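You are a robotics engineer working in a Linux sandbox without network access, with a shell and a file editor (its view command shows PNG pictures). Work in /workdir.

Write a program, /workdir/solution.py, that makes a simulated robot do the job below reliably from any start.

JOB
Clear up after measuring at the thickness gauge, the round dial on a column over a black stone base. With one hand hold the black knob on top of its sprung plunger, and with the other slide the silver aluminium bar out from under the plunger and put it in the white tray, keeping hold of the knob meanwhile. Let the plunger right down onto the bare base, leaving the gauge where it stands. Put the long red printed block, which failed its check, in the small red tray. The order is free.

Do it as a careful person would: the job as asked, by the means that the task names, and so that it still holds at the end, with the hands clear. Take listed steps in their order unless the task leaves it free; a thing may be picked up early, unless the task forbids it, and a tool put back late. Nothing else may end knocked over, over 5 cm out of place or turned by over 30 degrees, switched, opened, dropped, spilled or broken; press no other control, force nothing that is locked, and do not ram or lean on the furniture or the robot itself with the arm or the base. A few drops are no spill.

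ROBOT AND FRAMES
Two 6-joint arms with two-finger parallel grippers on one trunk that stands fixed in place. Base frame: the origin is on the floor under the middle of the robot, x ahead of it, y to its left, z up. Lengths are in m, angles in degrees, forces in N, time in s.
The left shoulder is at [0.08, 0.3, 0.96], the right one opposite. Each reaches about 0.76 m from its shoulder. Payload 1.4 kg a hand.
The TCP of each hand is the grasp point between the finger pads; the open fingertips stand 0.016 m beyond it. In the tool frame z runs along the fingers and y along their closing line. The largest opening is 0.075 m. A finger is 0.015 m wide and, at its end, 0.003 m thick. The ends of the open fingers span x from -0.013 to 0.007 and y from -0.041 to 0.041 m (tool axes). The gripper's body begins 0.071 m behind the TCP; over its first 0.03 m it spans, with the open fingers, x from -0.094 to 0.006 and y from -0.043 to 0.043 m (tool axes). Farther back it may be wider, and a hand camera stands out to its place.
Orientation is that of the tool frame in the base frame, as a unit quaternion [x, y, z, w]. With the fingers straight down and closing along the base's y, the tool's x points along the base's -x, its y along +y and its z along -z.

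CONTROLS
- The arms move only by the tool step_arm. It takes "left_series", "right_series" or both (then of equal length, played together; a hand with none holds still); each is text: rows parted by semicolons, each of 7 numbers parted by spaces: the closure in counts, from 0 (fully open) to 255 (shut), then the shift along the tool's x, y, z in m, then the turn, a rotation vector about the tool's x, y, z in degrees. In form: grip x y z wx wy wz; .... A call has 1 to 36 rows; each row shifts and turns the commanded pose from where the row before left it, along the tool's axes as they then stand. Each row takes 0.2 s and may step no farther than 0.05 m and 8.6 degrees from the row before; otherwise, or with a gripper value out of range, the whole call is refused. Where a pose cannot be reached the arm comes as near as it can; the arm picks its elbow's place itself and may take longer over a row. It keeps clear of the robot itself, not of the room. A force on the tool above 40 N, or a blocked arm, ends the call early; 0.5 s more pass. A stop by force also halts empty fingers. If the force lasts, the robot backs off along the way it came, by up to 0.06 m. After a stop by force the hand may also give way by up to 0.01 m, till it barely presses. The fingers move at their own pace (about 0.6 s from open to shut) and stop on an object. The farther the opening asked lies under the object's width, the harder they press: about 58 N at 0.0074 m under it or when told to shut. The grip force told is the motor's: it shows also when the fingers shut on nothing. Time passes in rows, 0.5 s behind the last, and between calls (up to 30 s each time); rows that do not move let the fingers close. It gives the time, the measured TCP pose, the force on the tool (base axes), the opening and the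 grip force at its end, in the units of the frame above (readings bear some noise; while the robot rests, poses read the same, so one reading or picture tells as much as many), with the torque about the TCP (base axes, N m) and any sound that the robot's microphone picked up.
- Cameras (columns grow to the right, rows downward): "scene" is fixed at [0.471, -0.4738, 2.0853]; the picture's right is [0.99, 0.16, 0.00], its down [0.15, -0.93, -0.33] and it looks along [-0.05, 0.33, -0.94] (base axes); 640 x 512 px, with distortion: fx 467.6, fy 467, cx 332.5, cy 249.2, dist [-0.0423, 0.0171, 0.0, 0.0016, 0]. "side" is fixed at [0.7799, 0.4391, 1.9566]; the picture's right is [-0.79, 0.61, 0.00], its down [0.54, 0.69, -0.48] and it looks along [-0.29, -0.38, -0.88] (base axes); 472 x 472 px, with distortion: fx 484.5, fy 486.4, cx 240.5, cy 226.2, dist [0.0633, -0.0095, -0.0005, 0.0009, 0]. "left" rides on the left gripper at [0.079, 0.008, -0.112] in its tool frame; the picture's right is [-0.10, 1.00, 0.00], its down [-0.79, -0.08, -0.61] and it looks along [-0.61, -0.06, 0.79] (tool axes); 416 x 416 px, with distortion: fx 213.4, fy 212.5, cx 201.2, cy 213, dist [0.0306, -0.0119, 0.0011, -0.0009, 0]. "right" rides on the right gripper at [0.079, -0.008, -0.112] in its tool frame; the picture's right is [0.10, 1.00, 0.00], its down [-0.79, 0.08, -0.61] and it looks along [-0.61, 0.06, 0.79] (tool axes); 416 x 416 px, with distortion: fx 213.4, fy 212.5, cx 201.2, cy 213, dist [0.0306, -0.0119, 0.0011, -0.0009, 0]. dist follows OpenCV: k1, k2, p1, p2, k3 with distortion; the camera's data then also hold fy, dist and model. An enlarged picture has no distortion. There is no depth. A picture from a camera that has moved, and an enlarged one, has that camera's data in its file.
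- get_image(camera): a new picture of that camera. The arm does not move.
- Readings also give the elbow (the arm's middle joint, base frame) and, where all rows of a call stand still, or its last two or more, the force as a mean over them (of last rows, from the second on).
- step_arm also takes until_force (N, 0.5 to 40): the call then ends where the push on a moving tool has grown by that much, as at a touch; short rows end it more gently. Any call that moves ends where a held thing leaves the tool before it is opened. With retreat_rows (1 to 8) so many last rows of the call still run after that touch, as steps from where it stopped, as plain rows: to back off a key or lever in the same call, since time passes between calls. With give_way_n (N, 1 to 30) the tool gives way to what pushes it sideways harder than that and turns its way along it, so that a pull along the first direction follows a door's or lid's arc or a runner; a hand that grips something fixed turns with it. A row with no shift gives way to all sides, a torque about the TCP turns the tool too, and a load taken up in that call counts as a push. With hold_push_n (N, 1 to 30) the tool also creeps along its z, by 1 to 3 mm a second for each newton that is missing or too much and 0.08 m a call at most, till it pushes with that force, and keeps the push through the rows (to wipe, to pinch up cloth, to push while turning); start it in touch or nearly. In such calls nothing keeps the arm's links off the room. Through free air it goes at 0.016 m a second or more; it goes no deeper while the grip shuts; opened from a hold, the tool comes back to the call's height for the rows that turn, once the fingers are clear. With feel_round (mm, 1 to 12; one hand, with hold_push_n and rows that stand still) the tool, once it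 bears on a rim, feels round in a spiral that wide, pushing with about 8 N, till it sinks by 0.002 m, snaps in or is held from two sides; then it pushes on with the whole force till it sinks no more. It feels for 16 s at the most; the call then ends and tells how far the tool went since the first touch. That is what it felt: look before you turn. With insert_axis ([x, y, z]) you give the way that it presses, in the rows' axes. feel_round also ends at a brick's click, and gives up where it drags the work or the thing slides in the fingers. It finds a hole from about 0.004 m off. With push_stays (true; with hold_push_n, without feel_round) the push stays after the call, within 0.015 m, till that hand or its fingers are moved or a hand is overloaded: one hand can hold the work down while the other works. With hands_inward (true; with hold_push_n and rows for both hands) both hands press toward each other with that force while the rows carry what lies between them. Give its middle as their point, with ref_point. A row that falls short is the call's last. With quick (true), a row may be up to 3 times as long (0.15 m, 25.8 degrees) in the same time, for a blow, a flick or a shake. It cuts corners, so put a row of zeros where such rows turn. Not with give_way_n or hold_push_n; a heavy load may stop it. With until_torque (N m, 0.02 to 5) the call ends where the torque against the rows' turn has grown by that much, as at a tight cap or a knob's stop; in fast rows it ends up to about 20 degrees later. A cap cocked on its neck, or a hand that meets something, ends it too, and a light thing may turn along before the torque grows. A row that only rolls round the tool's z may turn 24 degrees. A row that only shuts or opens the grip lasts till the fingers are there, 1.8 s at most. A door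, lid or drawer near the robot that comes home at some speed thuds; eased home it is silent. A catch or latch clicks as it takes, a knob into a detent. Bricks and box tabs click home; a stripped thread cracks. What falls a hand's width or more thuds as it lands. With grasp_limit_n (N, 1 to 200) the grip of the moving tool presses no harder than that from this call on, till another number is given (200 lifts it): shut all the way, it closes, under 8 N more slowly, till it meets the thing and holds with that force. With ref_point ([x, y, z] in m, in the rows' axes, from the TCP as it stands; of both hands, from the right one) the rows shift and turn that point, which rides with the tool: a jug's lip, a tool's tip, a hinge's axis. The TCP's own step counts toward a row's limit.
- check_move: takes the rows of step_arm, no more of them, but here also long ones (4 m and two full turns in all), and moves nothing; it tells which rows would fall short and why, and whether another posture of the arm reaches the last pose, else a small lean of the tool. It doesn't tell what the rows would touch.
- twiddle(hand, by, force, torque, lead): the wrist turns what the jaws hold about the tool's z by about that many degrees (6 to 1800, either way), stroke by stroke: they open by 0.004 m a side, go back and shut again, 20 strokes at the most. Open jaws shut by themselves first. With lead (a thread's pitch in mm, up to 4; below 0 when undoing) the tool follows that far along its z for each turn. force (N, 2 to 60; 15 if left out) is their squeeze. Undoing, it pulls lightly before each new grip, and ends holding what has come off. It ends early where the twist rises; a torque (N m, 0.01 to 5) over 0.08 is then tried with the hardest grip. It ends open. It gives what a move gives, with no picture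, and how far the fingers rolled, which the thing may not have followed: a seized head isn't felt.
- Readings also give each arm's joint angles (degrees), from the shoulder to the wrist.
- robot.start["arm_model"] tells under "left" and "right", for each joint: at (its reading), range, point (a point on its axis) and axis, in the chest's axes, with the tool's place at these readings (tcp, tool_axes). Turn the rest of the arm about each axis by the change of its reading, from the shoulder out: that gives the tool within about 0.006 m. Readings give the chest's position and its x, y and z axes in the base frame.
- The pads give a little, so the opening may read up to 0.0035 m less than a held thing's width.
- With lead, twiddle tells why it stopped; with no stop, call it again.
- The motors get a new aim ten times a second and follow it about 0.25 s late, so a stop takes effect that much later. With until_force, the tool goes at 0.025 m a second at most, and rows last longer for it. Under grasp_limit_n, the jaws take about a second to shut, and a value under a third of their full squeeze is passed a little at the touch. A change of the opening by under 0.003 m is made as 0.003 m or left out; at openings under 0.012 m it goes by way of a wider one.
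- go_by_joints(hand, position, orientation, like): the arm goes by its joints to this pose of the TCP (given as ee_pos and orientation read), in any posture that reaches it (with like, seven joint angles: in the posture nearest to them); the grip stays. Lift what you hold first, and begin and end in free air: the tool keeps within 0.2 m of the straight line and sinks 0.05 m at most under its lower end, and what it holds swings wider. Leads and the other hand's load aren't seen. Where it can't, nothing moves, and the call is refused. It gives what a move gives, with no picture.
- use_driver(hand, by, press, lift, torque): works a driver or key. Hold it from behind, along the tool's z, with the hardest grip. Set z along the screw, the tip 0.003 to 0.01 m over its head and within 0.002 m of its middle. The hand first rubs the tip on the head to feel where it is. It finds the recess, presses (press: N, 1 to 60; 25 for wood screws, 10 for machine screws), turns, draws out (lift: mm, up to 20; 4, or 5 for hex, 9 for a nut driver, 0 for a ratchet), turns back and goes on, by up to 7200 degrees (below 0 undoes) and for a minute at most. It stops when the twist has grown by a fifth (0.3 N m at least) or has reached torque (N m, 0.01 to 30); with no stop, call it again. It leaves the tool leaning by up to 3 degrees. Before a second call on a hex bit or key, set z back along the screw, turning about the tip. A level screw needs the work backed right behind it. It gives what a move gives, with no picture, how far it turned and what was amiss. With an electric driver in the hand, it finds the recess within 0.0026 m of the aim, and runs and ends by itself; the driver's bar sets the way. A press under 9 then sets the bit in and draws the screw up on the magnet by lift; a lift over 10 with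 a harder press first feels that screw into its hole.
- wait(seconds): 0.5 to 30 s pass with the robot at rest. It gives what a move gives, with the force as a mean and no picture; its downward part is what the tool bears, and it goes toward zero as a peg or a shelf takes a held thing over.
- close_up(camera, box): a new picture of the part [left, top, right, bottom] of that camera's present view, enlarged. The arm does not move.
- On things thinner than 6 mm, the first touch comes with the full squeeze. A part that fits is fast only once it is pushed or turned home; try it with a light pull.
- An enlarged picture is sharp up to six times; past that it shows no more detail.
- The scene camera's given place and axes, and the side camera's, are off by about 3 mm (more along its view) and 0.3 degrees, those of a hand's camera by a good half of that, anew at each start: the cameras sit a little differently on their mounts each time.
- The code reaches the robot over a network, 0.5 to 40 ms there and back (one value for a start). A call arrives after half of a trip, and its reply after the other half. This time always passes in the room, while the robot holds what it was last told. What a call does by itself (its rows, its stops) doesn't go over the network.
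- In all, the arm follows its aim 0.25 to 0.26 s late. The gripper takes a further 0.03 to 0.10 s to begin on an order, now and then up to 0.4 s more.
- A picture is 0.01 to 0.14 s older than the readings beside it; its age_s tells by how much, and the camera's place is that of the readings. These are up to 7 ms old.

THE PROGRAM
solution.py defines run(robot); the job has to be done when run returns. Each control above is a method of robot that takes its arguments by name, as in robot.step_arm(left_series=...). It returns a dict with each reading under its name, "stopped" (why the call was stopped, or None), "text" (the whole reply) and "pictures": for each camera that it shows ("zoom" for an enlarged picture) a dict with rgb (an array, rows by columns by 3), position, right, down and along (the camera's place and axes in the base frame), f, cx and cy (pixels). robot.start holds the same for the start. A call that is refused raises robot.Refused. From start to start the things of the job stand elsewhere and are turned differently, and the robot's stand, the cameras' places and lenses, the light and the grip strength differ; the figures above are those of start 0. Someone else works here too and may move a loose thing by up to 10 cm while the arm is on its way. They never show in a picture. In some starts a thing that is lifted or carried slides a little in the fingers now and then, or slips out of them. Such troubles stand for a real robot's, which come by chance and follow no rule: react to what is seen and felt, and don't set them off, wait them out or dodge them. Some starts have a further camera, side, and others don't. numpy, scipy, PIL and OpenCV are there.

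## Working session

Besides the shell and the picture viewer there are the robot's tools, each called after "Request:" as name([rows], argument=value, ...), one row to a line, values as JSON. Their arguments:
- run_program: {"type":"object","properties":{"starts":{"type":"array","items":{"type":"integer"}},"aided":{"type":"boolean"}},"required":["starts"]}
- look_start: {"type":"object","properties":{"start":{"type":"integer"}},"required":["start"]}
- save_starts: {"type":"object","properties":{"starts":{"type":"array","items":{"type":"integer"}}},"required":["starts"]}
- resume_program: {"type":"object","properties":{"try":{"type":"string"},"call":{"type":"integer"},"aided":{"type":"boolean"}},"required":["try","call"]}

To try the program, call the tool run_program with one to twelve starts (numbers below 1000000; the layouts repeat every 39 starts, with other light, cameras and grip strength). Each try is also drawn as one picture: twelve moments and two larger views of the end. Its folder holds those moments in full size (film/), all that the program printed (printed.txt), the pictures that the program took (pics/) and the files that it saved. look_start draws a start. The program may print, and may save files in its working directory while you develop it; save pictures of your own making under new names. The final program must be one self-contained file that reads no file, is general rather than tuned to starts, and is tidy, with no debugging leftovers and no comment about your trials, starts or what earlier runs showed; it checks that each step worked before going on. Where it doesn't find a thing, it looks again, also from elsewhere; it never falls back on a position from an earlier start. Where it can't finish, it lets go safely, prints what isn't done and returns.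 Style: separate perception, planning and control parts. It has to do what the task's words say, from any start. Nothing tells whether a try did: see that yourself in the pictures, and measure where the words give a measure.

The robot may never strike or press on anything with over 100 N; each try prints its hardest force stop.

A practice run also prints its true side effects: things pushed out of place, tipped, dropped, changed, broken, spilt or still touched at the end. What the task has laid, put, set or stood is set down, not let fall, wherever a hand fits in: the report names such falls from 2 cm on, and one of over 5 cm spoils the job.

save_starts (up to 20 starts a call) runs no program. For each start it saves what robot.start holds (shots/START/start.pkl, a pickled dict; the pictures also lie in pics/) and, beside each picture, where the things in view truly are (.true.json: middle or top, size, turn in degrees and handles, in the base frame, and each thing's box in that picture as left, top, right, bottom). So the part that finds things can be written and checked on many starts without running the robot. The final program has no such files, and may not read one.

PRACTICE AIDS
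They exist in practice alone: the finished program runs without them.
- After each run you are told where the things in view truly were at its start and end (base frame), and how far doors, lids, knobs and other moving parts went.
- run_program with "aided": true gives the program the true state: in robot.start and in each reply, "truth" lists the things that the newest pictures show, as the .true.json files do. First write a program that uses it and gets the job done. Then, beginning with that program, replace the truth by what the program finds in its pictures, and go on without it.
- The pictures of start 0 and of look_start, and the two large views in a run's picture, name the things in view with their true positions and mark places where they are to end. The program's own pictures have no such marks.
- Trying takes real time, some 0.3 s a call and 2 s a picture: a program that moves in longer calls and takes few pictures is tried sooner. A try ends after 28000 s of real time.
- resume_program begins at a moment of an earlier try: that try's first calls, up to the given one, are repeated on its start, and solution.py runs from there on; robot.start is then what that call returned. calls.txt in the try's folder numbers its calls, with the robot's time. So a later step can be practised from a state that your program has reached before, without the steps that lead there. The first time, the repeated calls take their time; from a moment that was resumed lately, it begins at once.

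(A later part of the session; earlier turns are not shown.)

View /workdir/runs/078_start919/film.png

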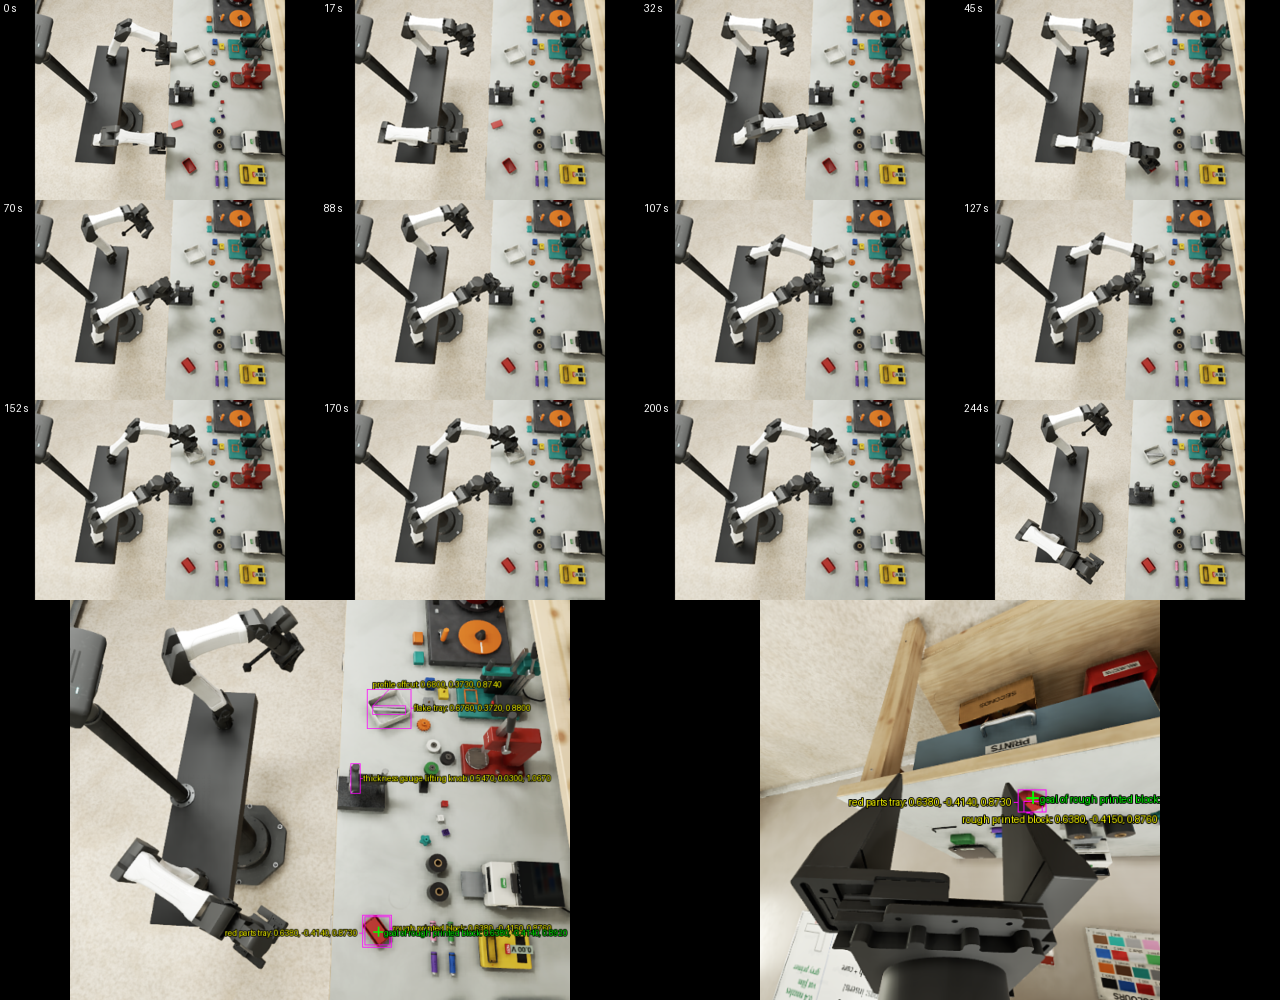

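View /workdir/runs/078_start925/film.png

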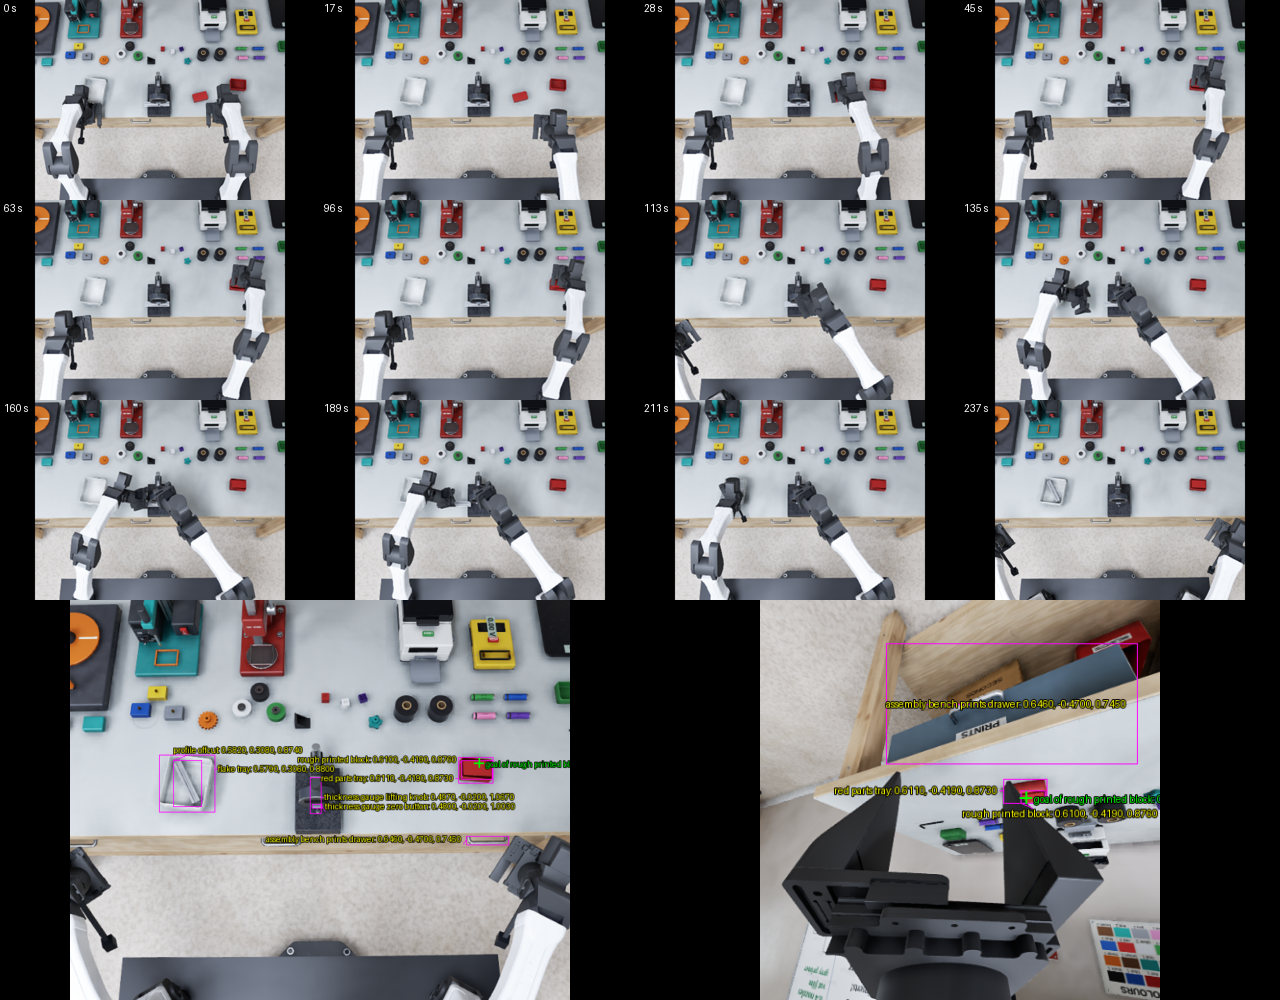

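```bash
cd /workdir/dev; cat m14.py; ls ../runs/078_start925/pics | wc -l; ls ../runs/078_start925/pics | head -30; sed -n 28,110p ../runs/078_start925/calls.txt | tr '\n' ';'
```

```text
from dbg import *
import sys,json
d=glob.glob('/workdir/runs/'+sys.argv[1]+'*')[-1];a,b=map(int,sys.argv[2:4])
T={int(l.split()[0]):l.split()[1] for l in open(d+'/calls.txt')}
ims=[]
for f in sorted(glob.glob(d+'/pics/*_zoom.png')):
    n=int(os.path.basename(f)[:3])
    if a<=n<=b:
        j=json.load(open(f[:-3]+'json'))
        im=cv2.resize(cv2.imread(f),(260,260));ims.append(cv2.putText(im,'%d %ss'%(n,T.get(n)),(4,18),0,.6,(255,0,255),2))
while len(ims)%7: ims.append(ims[0]*0)
cv2.imwrite('/tmp/a.png',np.vstack([np.hstack(ims[i:i+7]) for i in range(0,len(ims),7)]))
122
000_left.json
000_left.png
000_right.json
000_right.png
000_scene.json
000_scene.png
000_side.json
000_side.png
006_zoom.json
006_zoom.png
007_zoom.json
007_zoom.png
008_zoom.json
008_zoom.png
009_zoom.json
009_zoom.png
010_zoom.json
010_zoom.png
011_zoom.json
011_zoom.png
013_zoom.json
013_zoom.png
014_zoom.json
014_zoom.png
015_zoom.json
015_zoom.png
016_zoom.json
016_zoom.png
017_zoom.json
017_zoom.png
28 24.9 s close_up;29 26.0 s step_arm;30 26.9 s step_arm;31 26.9 s close_up;32 28.0 s step_arm;33 28.0 s close_up;34 29.1 s step_arm;35 30.0 s step_arm;36 31.0 s step_arm;37 31.9 s step_arm;38 33.2 s step_arm;39 35.1 s step_arm;40 38.2 s step_arm;41 38.2 s close_up;42 39.5 s step_arm;43 40.5 s step_arm;44 41.4 s step_arm;45 41.4 s close_up;46 42.7 s step_arm;47 43.6 s step_arm;48 44.5 s step_arm;49 45.4 s step_arm;50 46.4 s step_arm;51 47.3 s step_arm;52 48.2 s step_arm;53 49.1 s step_arm;54 49.1 s close_up;55 50.4 s step_arm;56 51.3 s step_arm;57 52.2 s step_arm;58 52.2 s close_up;59 53.4 s step_arm;60 54.4 s step_arm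;61 55.3 s step_arm;62 56.2 s step_arm;63 57.1 s step_arm;64 58.0 s step_arm;65 59.0 s step_arm;66 59.9 s step_arm;67 59.9 s close_up;68 61.1 s step_arm;69 62.0 s step_arm;70 62.9 s step_arm;71 63.8 s step_arm;72 64.8 s step_arm;73 65.7 s step_arm;74 66.6 s step_arm;75 67.5 s step_arm;76 67.5 s close_up;77 68.8 s step_arm;78 68.8 s close_up;79 70.0 s step_arm;80 71.0 s step_arm;81 71.9 s step_arm;82 72.8 s step_arm;83 73.7 s step_arm;84 74.6 s step_arm;85 75.6 s step_arm;86 76.5 s step_arm;87 77.8 s step_arm;88 77.8 s close_up;89 78.3 s close_up;90 79.6 s close_up;91 95.5 s step_arm;92 97.2 s step_arm;93 97.2 s close_up;94 98.3 s close_up;95 103.7 s step_arm;96 103.7 s close_up;97 104.2 s close_up;98 104.5 s close_up;99 105.1 s close_up;100 108.6 s step_arm;101 113.0 s step_arm;102 113.0 s close_up;103 115.3 s step_arm;104 115.3 s close_up;105 117.7 s step_arm;106 117.7 s close_up;107 118.9 s step_arm;108 119.8 s step_arm;109 119.8 s close_up;110 121.0 s step_arm;
```

```bash
cd /workdir/dev; cat src/50_control.py
```

```text
# ======================================================================================
# Control: moving the arms and working the fingers
# ======================================================================================

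ROWS_PER_CALL = 36
TRAVEL, CARRY, SLOW = 0.04, 0.025, 0.01                        # paces, in m a row
CREEP = 0.006                                                  # m between two readings
FRICTION_LAG = np.array([0.1, 0.55, 0.25, 0.2, 0.15, 0.15])    # degrees that a joint trails by
MOST_SAG = 3.0                                                 # degrees; bounds the push when blocked
FINE_STEPS = np.array([0.5, 0.2, 0.4, 0.6, 0.6, 0.6])          # the shoulder sticks: spare it
OFFSET_PACE = 0.8                                              # degrees a row; see Hand.paced
READING_WEIGHTS = np.diag([1 / 0.0001] * 3 + [1 / 0.07] * 3)


class Setback(Exception):
    """A step did not work out."""


class OutOfReach(Setback):
    """A thing cannot be got into its tray where that stands."""


class Lost(Setback):
    """No camera finds a thing, from anywhere."""


def strictness(T, along, across, up, angle=1.5):
    """Weights for missing a pose, from what may be missed along the hand's heading, along its
    closing line and upward (m), and in angle (degrees)."""
    axes = np.array([np.cross(T[:3, 1], Z) / along, T[:3, 1] / across, Z / up])
    return np.block([[axes, np.zeros((3, 3))], [np.zeros((3, 3)), np.eye(3) / angle]])


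class Hand:
    """One arm with its gripper. Poses are true ones, as far as the calibration knows them."""

    def __init__(self, rig, side):
        self.rig, self.side = rig, side
        self.nominal = Arm(side)
        self.read()
        self.first_pose = self.read_pose
        self.calibration = Calibration(side, self.joints)
        self.closure, self.load = 0, None                      # load: a thing, in the tool frame
        self.restart()

    def read(self):
        readings = self.rig.readings
        rotation = Rotation.from_quat(readings[self.side + "_orientation"]).as_matrix()
        self.read_pose = pose(rotation, readings[self.side + "_ee_pos"])
        rounded = np.delete(readings[self.side + "_joint angles"], 2)
        self.joints = self.nominal.nudged(rounded, self.read_pose, READING_WEIGHTS, np.full(6, 0.1))
        self.opening = readings[self.side + "_grip_width"]

    def restart(self):
        """Takes the place where the arm stands for the one that it was told."""
        self.aim, self.order, self.sag, self.way = self.read_pose, self.joints, np.zeros(6), np.zeros(6)

    @property
    def arm(self):
        return self.calibration.arm

    @property
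    def pose(self):
        return self.arm.tool(self.joints)

    @property
    def held(self):
        return self.load.at(self.pose @ self.load.pose)

    def shape(self):
        """Spheres round the hand and its load, in the tool frame."""
        spheres = hand_spheres(self.opening)
        return np.vstack([spheres, as_spheres(self.load.edges(Z, 0.008)[0])]) if self.load else spheres

    def spheres(self):
        return self.arm.spheres(self.joints, self.shape())

    def send(self, aims, **options):
        """Gives whether the robot has taken all the aims; it gives up one that is out of its reach."""
        for first in range(0, len(aims), ROWS_PER_CALL):
            batch, rows = aims[first:first + ROWS_PER_CALL], []
            for last, aim in zip([self.aim, *batch], batch):
                step = inverse(last) @ aim
                spin = np.degrees(Rotation.from_matrix(step[:3, :3]).as_rotvec())
                rows.append("%d %.5f %.5f %.5f %.3f %.3f %.3f" % (self.closure, *step[:3, 3], *spin))
            self.rig.step(**{self.side + "_series": ";".join(rows)}, **options)
            if any(name.startswith(self.side + " hand out of reach") for name in self.rig.readings):
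                self.restart()
                return False
            self.aim = batch[-1]
        return True

    def paced(self, postures):
        """Puts in further postures where the offsets between links and motors change quickly, as
        they do near a stretched elbow: they follow slowly, and till then the tool is astray."""
        postures = [self.joints, *postures]
        changes = np.abs(np.diff([self.arm.link_angles(q) - q for q in postures], axis=0)).max(1)
        return np.vstack([np.linspace(a, b, int(change / OFFSET_PACE) + 2)[1:]
                          for a, b, change in zip(postures, postures[1:], changes)])

    def follow(self, postures):
        """Goes through postures. Each joint is told to go farther than it is meant to, by its
        friction and by what it has been seen to sag."""
        orders, last = [], self.joints
        for q in self.paced(postures):
            turning = np.abs(q - last) > 0.1
            self.way, last = np.where(turning, np.sign(q - last), self.way), np.where(turning, q, last)
            orders.append(np.clip(q + self.sag + FRICTION_LAG * self.way, JOINT_LOW, JOINT_HIGH))
        if self.send([self.nominal.tool(order) for order in [(self.order + orders[0]) / 2, *orders]]):
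            self.order = orders[-1]
            seen = self.order - self.joints - FRICTION_LAG * self.way
            self.sag = np.clip(self.sag + 0.7 * (seen - self.sag), -MOST_SAG, MOST_SAG)

    def move(self, path, pace):
        if path is None:
            raise Setback(f"the {self.side} arm has no free way")
        self.follow(eased(self.arm, path, pace))
        if apart(self.pose, self.arm.tool(path[-1]))[0] > 0.04:
            raise Setback(f"the {self.side} arm falls short")

    def glide(self, goal, pace=SLOW):
        self.move(straight_path(self.arm, self.joints, goal), pace)

    def miss(self, goal, weights):
        return np.abs(weights @ np.concatenate(difference(self.pose, goal))).max()

    def settle(self, goal, weights, tries=8):
        """Corrects the pose in small steps until it is within the weights of the goal."""
        for _ in range(tries):
            if self.miss(goal, weights) <= 1:
                break
            self.follow([self.arm.nudged(self.joints, goal, weights, FINE_STEPS)])

    def creep(self, goal, weights, tries=4):
        """Goes straight to a goal in short steps, each of which makes up for the last one's miss."""
        distance, angle = apart(self.pose, goal)
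        path = straight_path(self.arm, self.joints, goal, round(max(distance / CREEP, angle / 3, 1)))
        if path is None:
            raise Setback(f"the {self.side} arm does not reach that far")
        for last, q in zip(path, path[1:]):
            self.follow([self.arm.nudged(self.joints + q - last, self.arm.tool(q), weights, FINE_STEPS)])
        self.settle(goal, weights, tries)

    def relax(self, sag):
        """Stops pushing on what blocks the arm, given the sag that it had while it was free."""
        self.sag = sag
        self.follow([self.joints])

    def open(self, opening=OPEN):
        self.closure, self.load = int(round(255 * (1 - min(opening / OPEN, 1)))), None
        self.send([self.aim] * 2)

    def shut(self, force):
        self.closure = 255
        self.send([self.aim] * 3, grasp_limit_n=force)

    def grips(self, width, slack=0.004):
        return self.closure == 255 and -0.005 < self.opening - width < slack


class Rig:
    """The robot with its latest readings."""

    def __init__(self, robot):
        self.robot, self.readings = robot, robot.start
        self.hands = {side: Hand(self, side) for side in ("left", "right")}

    def other(self, hand):
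        return self.hands["left" if hand.side == "right" else "right"]

    def note(self, readings):
        self.readings = readings
        for hand in self.hands.values():
            hand.read()

    def wait(self, seconds):
        self.note(self.robot.wait(seconds=seconds))

    def step(self, **arguments):
        """Calls step_arm. After a stop, both arms are told to stay where they stand."""
        try:
            self.note(self.robot.step_arm(**arguments))
        except self.robot.Refused as refusal:
            raise Setback(f"a move was refused: {refusal}") from None
        if self.readings["stopped"]:
            for hand in self.hands.values():
                hand.restart()
            raise Setback(f"a move ended early ({self.readings['stopped']})")
```

```bash
cd /workdir/dev; export OMP_NUM_THREADS=1; PYTHONPATH=.:$PYTHONPATH python m14.py 078_start925 26 105; cp /tmp/a.png /tmp/a925.png; PYTHONPATH=.:$PYTHONPATH python m14.py 078_start919 130 230; cp /tmp/a.png /tmp/a919.png; sed -n 1,420p src/60_job.py
```

```text
# ======================================================================================
# Control: the skills
# ======================================================================================

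FIRM_GRIP, LIGHT_GRIP = 40, 20     # N


class Worker:
    """What one hand can do with the help of the eyes."""

    def __init__(self, hand, eyes):
        self.hand, self.eyes = hand, eyes
        self.mate = None           # the worker of the other hand
        self.width = None          # of what it holds
        self.knob = None           # while it holds the knob: its pose with the plunger right down
        self.baffled = False       # whether its last look found nothing
        self.missed = set()        # names of the trays that it has failed to find under its load

    # ---- getting about

    def space(self, *ignored):
        return Space(self.eyes.others(*ignored), self.eyes.bench, self.eyes.rig.other(self.hand).spheres())

    def travel(self, q):
        """Goes to a posture clear of everything; with a load, as low as it can."""
        hand = self.hand
        if joint_room(q) < 0:
            raise Setback(f"the {hand.side} arm does not reach that far")
        way = (hand.arm, hand.joints, q, hand.shape(), self.space())
        if hand.load:
            hand.move(low_path(*way) or find_path(*way, 0.012) or any_path(*way), CARRY)
            self.check_load()
        else:
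            hand.move(any_path(*way), TRAVEL)

    def withdraw(self):
        hand, space = self.hand, self.space()
        if space.clearance(hand.arm, hand.joints, hand.shape()) < (0.008 if hand.load else 0.02):
            hand.move(way_out(hand.arm, hand.joints, hand.shape(), space), SLOW)

    def depart(self, shift):
        """Glides away from a place by a shift or, if the arm cannot, by some other way out."""
        hand = self.hand
        path = straight_path(hand.arm, hand.joints, shifted(hand.pose, shift))
        hand.move(path or way_out(hand.arm, hand.joints, hand.shape(), self.space()), SLOW)

    def park(self, swing=-30):
        self.withdraw()
        self.travel(at_rest(swing))

    # ---- looking

    def locate(self, kind):
        """Finds a thing from above; if need be with the arms out of the way, or with the hands'
        own cameras."""
        if self.eyes.confirm(kind):
            return
        if self.hand.load:
            self.eyes.rig.wait(1.5)
            if self.eyes.find(kind):
                return
            self.stop_over(None)
        crew = [worker for worker in (self, self.mate) if worker.knob is None and not worker.hand.load]
        for swing in (0, -40, 25):
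            for worker in crew:
                with contextlib.suppress(Setback):
                    worker.park(swing)
            if self.eyes.find(kind):
                return
        if not any(worker.scout(kind) for worker in crew):
            raise Lost(f"the {kind.name} is not to be seen")

    def scout(self, kind):
        """Whether the hand's camera finds a thing from one of its lookouts, and again from close by."""
        hand, eyes = self.hand, self.eyes
        hand.open()
        for q in lookouts(hand.arm, self.space(kind)):
            with contextlib.suppress(Setback):
                self.travel(q)
                if eyes.search(kind, hand.side):
                    point = eyes[kind].middle
                    return bool(self.view(point, hand.arm.heading_to(point), 55, kind, spread=0.008))
            eyes.doubt(kind)
        self.park()
        return False

    def inspect(self, kind):
        """Looks from close by for a thing that may have fallen, or been knocked aside."""
        eyes, point = self.eyes, self.eyes[kind].middle
        near = [other for other in eyes.others(PLUNGER, BLOCK, BAR) if other.distance(point[None])[0] < 0.06]
        q = viewpoint(self.hand.arm, point, self.hand.arm.heading_to(point), 75, self.space())
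        if q is None:
            return False
        self.hand.open()
        self.travel(q)
        for other in near:
            eyes.look(self.hand, other, spread=0.003)
        return eyes.look_round(self.hand, kind, 0.021, SURE) or eyes.look_round(self.hand, kind, 0.054, SURE)

    def trace(self, kind):
        """Finds the block or the bar, which may lie on or in another thing, or lean against it."""
        eyes = self.eyes
        if eyes.knows(kind) and not eyes.trusts(kind) and self.inspect(kind):
            return
        if not (eyes.trusts(kind) and eyes.bearers(kind)):
            self.locate(kind)
            if eyes.bearers(kind) and not self.inspect(kind):
                raise Setback(f"the {kind.name} is not to be made out")

    def look(self, *kinds, spread=0.002):
        """Gives those of the things that the hand's camera finds; the first has to be among them.
        If one look after another fails, it is the calibration that has been led astray."""
        seen = self.eyes.look(self.hand, *kinds, spread=spread)
        if not seen:
            if self.baffled:
                self.hand.calibration.unlearn()
            self.eyes.rig.wait(2)
            seen = self.eyes.look(self.hand, *kinds, spread=spread + 0.003)
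        self.baffled = not seen
        if not seen:
            self.eyes.doubt(kinds[0])
            raise Setback(f"the {kinds[0].name} is not where it was")
        return seen

    def view(self, point, heading, pitch, *kinds, spread=0.003):
        """Looks at things from a distance."""
        self.travel(viewpoint(self.hand.arm, point, heading, pitch, self.space()))
        return self.look(*kinds, spread=spread)

    def align(self, wanted, tolerances, *kinds):
        """Looks and corrects until the hand is seen to be at the pose that wanted() gives."""
        hand = self.hand
        for _ in range(6):
            goal = wanted()
            weights = strictness(goal, *tolerances)
            if max(np.divide(apart(hand.pose, goal), (CREEP, 3))) > 1:
                hand.creep(goal, weights, 0)
            hand.settle(goal, 1.3 * weights)
            self.look(*kinds, spread=0.001)
            if hand.miss(wanted(), weights) <= 1:
                return
        if hand.miss(wanted(), weights) > 2:
            raise Setback(f"the {hand.side} hand does not line up with the {kinds[0].name}")

    def descend(self, corners, tolerances, near_enough):
        """Creeps down through some poses. Where the hand stays above its way, it ends over the
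        last pose if it is near enough to that, and else goes back up."""
        hand, corners, sag = self.hand, [self.hand.pose, *corners], self.hand.sag
        stops = [between(a, b, share) for a, b in zip(corners, corners[1:])
                 for share in np.linspace(0, 1, max(round(apart(a, b)[0] / CREEP), 1) + 1)[1:]]
        end = stops[-1]
        for stop in stops:
            hand.creep(stop, strictness(stop, *tolerances, 0.003), 1)
            if hand.pose[2, 3] > stop[2, 3] + 0.005:
                hand.relax(sag)
                if hand.pose[2, 3] > end[2, 3] + near_enough:
                    hand.glide(corners[0])
                    raise Setback(f"something is in the way of the {hand.side} hand")
                end = shifted(end, (hand.pose[2, 3] - end[2, 3]) * Z)
                break
        hand.settle(end, strictness(end, *tolerances, 0.003), 1)

    # ---- picking and placing

    def take(self, kind, grasp, force=FIRM_GRIP):
        hand = self.hand
        hand.shut(force)
        if not hand.grips(grasp.width):
            self.eyes.doubt(kind)
            raise Setback(f"the {kind.name} is not squarely between the fingers")
        hand.load, self.width = gripped(self.eyes[kind], hand.pose, grasp), grasp.width
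        self.eyes.forget(kind)

    def check_load(self):
        if not self.hand.grips(self.width):
            raise Setback(f"the {self.hand.load.name} has slipped out of the fingers")

    def fallen(self):
        """The load as it comes to lie if it leaves the fingers now."""
        held = self.hand.held
        return held.resting() if len(held.walls) else next(resting_places(held, self.eyes.others(held), 0))

    def let_go(self, room):
        self.check_load()
        self.eyes.keep(self.fallen())
        self.hand.open(self.width + room)

    def reach_down(self, grasp, *scene):
        """Brings the open fingers down round the last of these things, which lies in the first."""
        hand, eyes, kind = self.hand, self.eyes, scene[-1]
        above = GRIP_DEPTH + HOVER + max(BENCH + brim(scene[0]) - apply(eyes[kind].pose, eyes[kind].size * Z)[2], 0)
        across = np.clip((grasp.opening - grasp.width) / 6, 0.0008, 0.002)

        def over(height):
            T = eyes[kind].pose @ grasp.tool
            return shifted(T, height * (Z - T[2, 1] * T[:3, 1]))

        hand.open(grasp.opening)
        self.travel(hand.arm.joints(over(above + HOVER / 2)))
        self.look(*scene)
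        self.align(lambda: over(above), (0.003, across, 0.003), *scene)
        self.descend([over(0)], (0.003, 1.5 * across), 0.006)

    def pick(self, kind, tray):
        """Takes a lying thing, in a way that serves for the tray."""
        hand, eyes = self.hand, self.eyes

        def choose(near=None):
            grasp = choose_grasp(hand.arm, eyes[kind], eyes[tray], self.space(kind), near)
            if grasp is None:
                raise OutOfReach(f"the {kind.name} or the {tray.name} is out of reach")
            return grasp

        scene = eyes.bearers(kind) + [kind]
        if scene[0].name != tray.name:
            self.locate(tray)
        first = choose()
        hand.open()
        if kind not in self.view(eyes[kind].middle, *heading_and_pitch(eyes[kind].pose @ first.tool), *scene):
            eyes.doubt(kind)
            raise Setback(f"the {kind.name} is not where it was")
        if scene[0].name != tray.name and not eyes.confirm(tray):
            raise Setback(f"the {tray.name} is not where it was")
        grasp = choose(near=eyes[kind].pose @ first.tool)
        self.reach_down(grasp, *scene)
        self.take(kind, grasp)
        if scene[0].name == GAUGE.name:
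            self.withdraw()
        else:
            self.depart((brim(scene[0]) + 0.008) * Z)

    def nudge(self, kind):
        """Pushes a thing that cannot be taken where it lies on the bench to a place where it can."""
        hand, eyes, point = self.hand, self.eyes, self.eyes[kind].middle
        hand.open()
        self.view(point, hand.arm.heading_to(point), 45, kind)
        push = not eyes.bearers(kind) and choose_push(hand.arm, eyes[kind], self.space(kind))
        if not push:
            raise Setback(f"the {kind.name} is out of reach")
        self.reach_down(Grasp(push.tool, 0, 0), kind)
        eyes.keep(push.outcome)
        eyes.doubt(kind)
        hand.creep(shifted(hand.pose, push.shift), strictness(hand.pose, 0.004, 0.004, 0.003), 0)
        self.depart(0.035 * Z - 0.1 * push.shift)

    def clear_rim(self, tray):
        """Raises a load that has slipped and hangs so low that it may have pushed the tray."""
        droop = BENCH + tray.size[2] + HOVER - self.hand.held.corners()[:, 2].min()
        if droop > HOVER / 3:
            self.eyes.handled.add(tray.name)
            self.depart((droop + HOVER / 2) * Z)

    def carry_over(self, tray, T):
        """Brings the load over a tray; if that has gone, the hand goes back to clear the view.
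        A tray that is missed again may have been pushed by the load."""
        hand, eyes, start, stood = self.hand, self.eyes, self.hand.pose, self.eyes[tray].pose
        self.travel(hand.arm.joints(T))
        with contextlib.suppress(Setback):
            self.look(tray, spread=0.003)
        self.clear_rim(tray)
        if apart(eyes[tray].pose, stood)[0] > 0.025:
            eyes.doubt(tray)
        if not eyes.trusts(tray):
            (eyes.handled if tray.name in self.missed else self.missed).add(tray.name)
            self.travel(hand.arm.joints(shifted(start, max(hand.pose[2, 3] - start[2, 3], 0) * Z)))
            raise Setback(f"the {tray.name} is not where it was")

    def lay(self, tray):
        """Lays the load in a tray; False if it is not held in a way that serves for that."""
        hand, eyes, kind = self.hand, self.eyes, self.hand.load

        def plan(near=None):
            berth, cost = placement(hand.arm, hand.load, self.width, eyes[tray], self.space(), near)
            return berth if cost < (AWKWARD if near is None else 2 * AWKWARD) else None

        def tool(load_pose, height=0.0):
            return shifted(eyes[tray].pose @ load_pose @ inverse(hand.load.pose), height * Z)

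        berth = plan()
        if berth:
            self.carry_over(tray, tool(berth.entry, 1.6 * HOVER))
            berth = plan(near=tool(berth.release))
        if berth is None:
            return False
        self.align(lambda: tool(berth.entry, HOVER), (*berth.tolerance, 0.003), tray)
        self.check_load()
        self.descend([tool(berth.entry), tool(berth.release)], 1.3 * np.array(berth.tolerance), 0.01)
        if berth.snug and hand.pose[2, 3] < tool(berth.release)[2, 3] - 0.002:
            self.lift_to(tool(berth.release)[2, 3])
        self.let_go(EASE_OFF if berth.snug else LET_GO)
        eyes.doubt(kind)
        (self.work_free_of if berth.snug else self.rise_from)(tray)
        return True

    def lift_to(self, height):
        T = self.hand.pose
        self.hand.creep(shifted(T, (height - T[2, 3]) * Z), strictness(T, 0.003, 0.002, 0.002), 2)

    def work_free_of(self, tray):
        """Rises from a snug tray. If the fingers are wedged in it, it is set down again; they
        close on what lies in it, and let that go from higher up."""
        hand, low = self.hand, self.hand.pose
        self.rise_from(tray)
        for height in (0.008, 0.012, 0.016):
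            if not self.eyes.hangs_on(hand, tray, low):
                return
            hand.creep(low, strictness(low, 0.003, 0.003, 0.002), 2)
            hand.shut(LIGHT_GRIP)
            self.lift_to(low[2, 3] + height)
            hand.open(self.width + EASE_OFF)
            self.rise_from(tray)

    def rise_from(self, tray):
        hand = self.hand
        clear = max(BENCH + tray.size[2], hand.pose[2, 3] - 0.004) + 0.025
        hand.creep(shifted(hand.pose, 0.012 * Z), strictness(hand.pose, 0.003, 0.002, 0.005), 0)
        for _ in range(3):
            self.depart((clear - hand.pose[2, 3]) * Z)
            if hand.pose[2, 3] > clear - 0.01:
                return

    def stop_over(self, tray):
        """Sets the load down on the bench; given a tray, so that it can be taken anew for that."""
        hand = self.hand
        T, _ = stopover(hand.arm, hand.load, tray and self.eyes[tray], self.space(), hand.held.middle)
        if T is None:
            raise OutOfReach(f"there is no good place for the {hand.load.name}")
        self.travel(hand.arm.joints(shifted(T, 0.025 * Z)))
        hand.creep(shifted(T, -0.003 * Z), strictness(T, 0.004, 0.004, 0.003), 1)
        self.let_go(0.02)
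        self.withdraw()

    def put(self, kind, tray):
        """One go at getting a thing into a tray, from wherever it is now."""
        hand, eyes, stopovers = self.hand, self.eyes, 0
        for _ in range(4):
            if hand.load:
                self.locate(tray)
            if not hand.load:
                self.trace(kind)
                if eyes.knows(tray) and lies_in(eyes[kind], eyes[tray]):
                    return
                self.pick(kind, tray)
            if self.lay(tray):
                self.look(tray, spread=0.003)
                if eyes.look_round(hand, kind, 0.021, CERTAIN) and lies_in(eyes[kind], eyes[tray]):
                    return
                eyes.doubt(kind)
            elif stopovers < 2:
                self.stop_over(tray)
                stopovers += 1
            else:
                raise OutOfReach(f"the {tray.name} is too far off")
        raise Setback(f"the {kind.name} does not lie in the {tray.name}")

    def lift_tray_to(self, T):
        """Carries the tray, level, to over a pose of the tool; held up on the way, it goes back."""
        hand, arm = self.hand, self.hand.arm
        path = level_path(arm, *(arm.joints(shifted(end, TRAY_LIFT * Z)) for end in (hand.pose, T)),
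                          hand.shape(), self.space())
        path = path and [hand.joints, *path]
        try:
            hand.move(path, CARRY)
        except Setback:
            if path and hand.grips(self.width):
                reached = np.abs(np.array(path) - hand.joints).max(1).argmin()
                hand.move([hand.joints, *path[reached::-1]], CARRY)
            raise
        self.check_load()

    def move_tray(self, tray, offset):
        """Pinches a wall of a tray and slides it to a pose, given in the frame of its home; round
        what is in the way, it is carried."""
        hand, eyes = self.hand, self.eyes

        def goal():
            return eyes.home(tray) @ offset

        def choose():
            grasp, _ = wall_grasp(hand.arm, eyes[tray], goal(), self.space(tray))
            if grasp is None:
                raise Setback(f"the {tray.name} is out of reach")
            return grasp

        heading, pitch = heading_and_pitch(eyes[tray].pose @ choose().tool)
        hand.open()
        self.withdraw()
        self.view(eyes[tray].middle, heading, pitch, tray)
        grasp = choose()
        self.reach_down(grasp, tray)
        stood = eyes[tray]
        contents = [thing for thing in eyes.others(tray) if is_over(thing, stood)]
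        place = goal()
        eyes.handled.add(tray.name)
        lifted = needs_lifting(stood, place, self.space(tray))
        self.take(tray, grasp, FIRM_GRIP if lifted else LIGHT_GRIP)
        try:
            eyes.forget(*contents)
            T = shifted(place @ inverse(hand.held.pose) @ hand.pose, 0.001 * Z)
            if lifted:
                self.lift_tray_to(T)
            hand.creep(T, strictness(T, 0.003, 0.003, 0.002), 3)
        finally:
            eyes.keep(self.fallen())
            eyes.keep(*(thing.at(eyes[tray].pose @ inverse(stood.pose) @ thing.pose) for thing in contents))
            hand.open(WALL_GAP - 0.008)
        self.rise_from(tray)
        self.look(tray, spread=0.004)
        if max(np.divide(apart(eyes[tray].pose, place), (0.015, 10))) > 1:
            raise Setback(f"the {tray.name} has not come along")

    # ---- the knob

    def choose_grip(self):
        grip, _ = knob_grasp(self.hand.arm, self.eyes[PLUNGER], self.space(PLUNGER))
        if grip is None:
            raise Setback("the knob is out of reach")
        return grip

    def spheres_at_knob(self):
```

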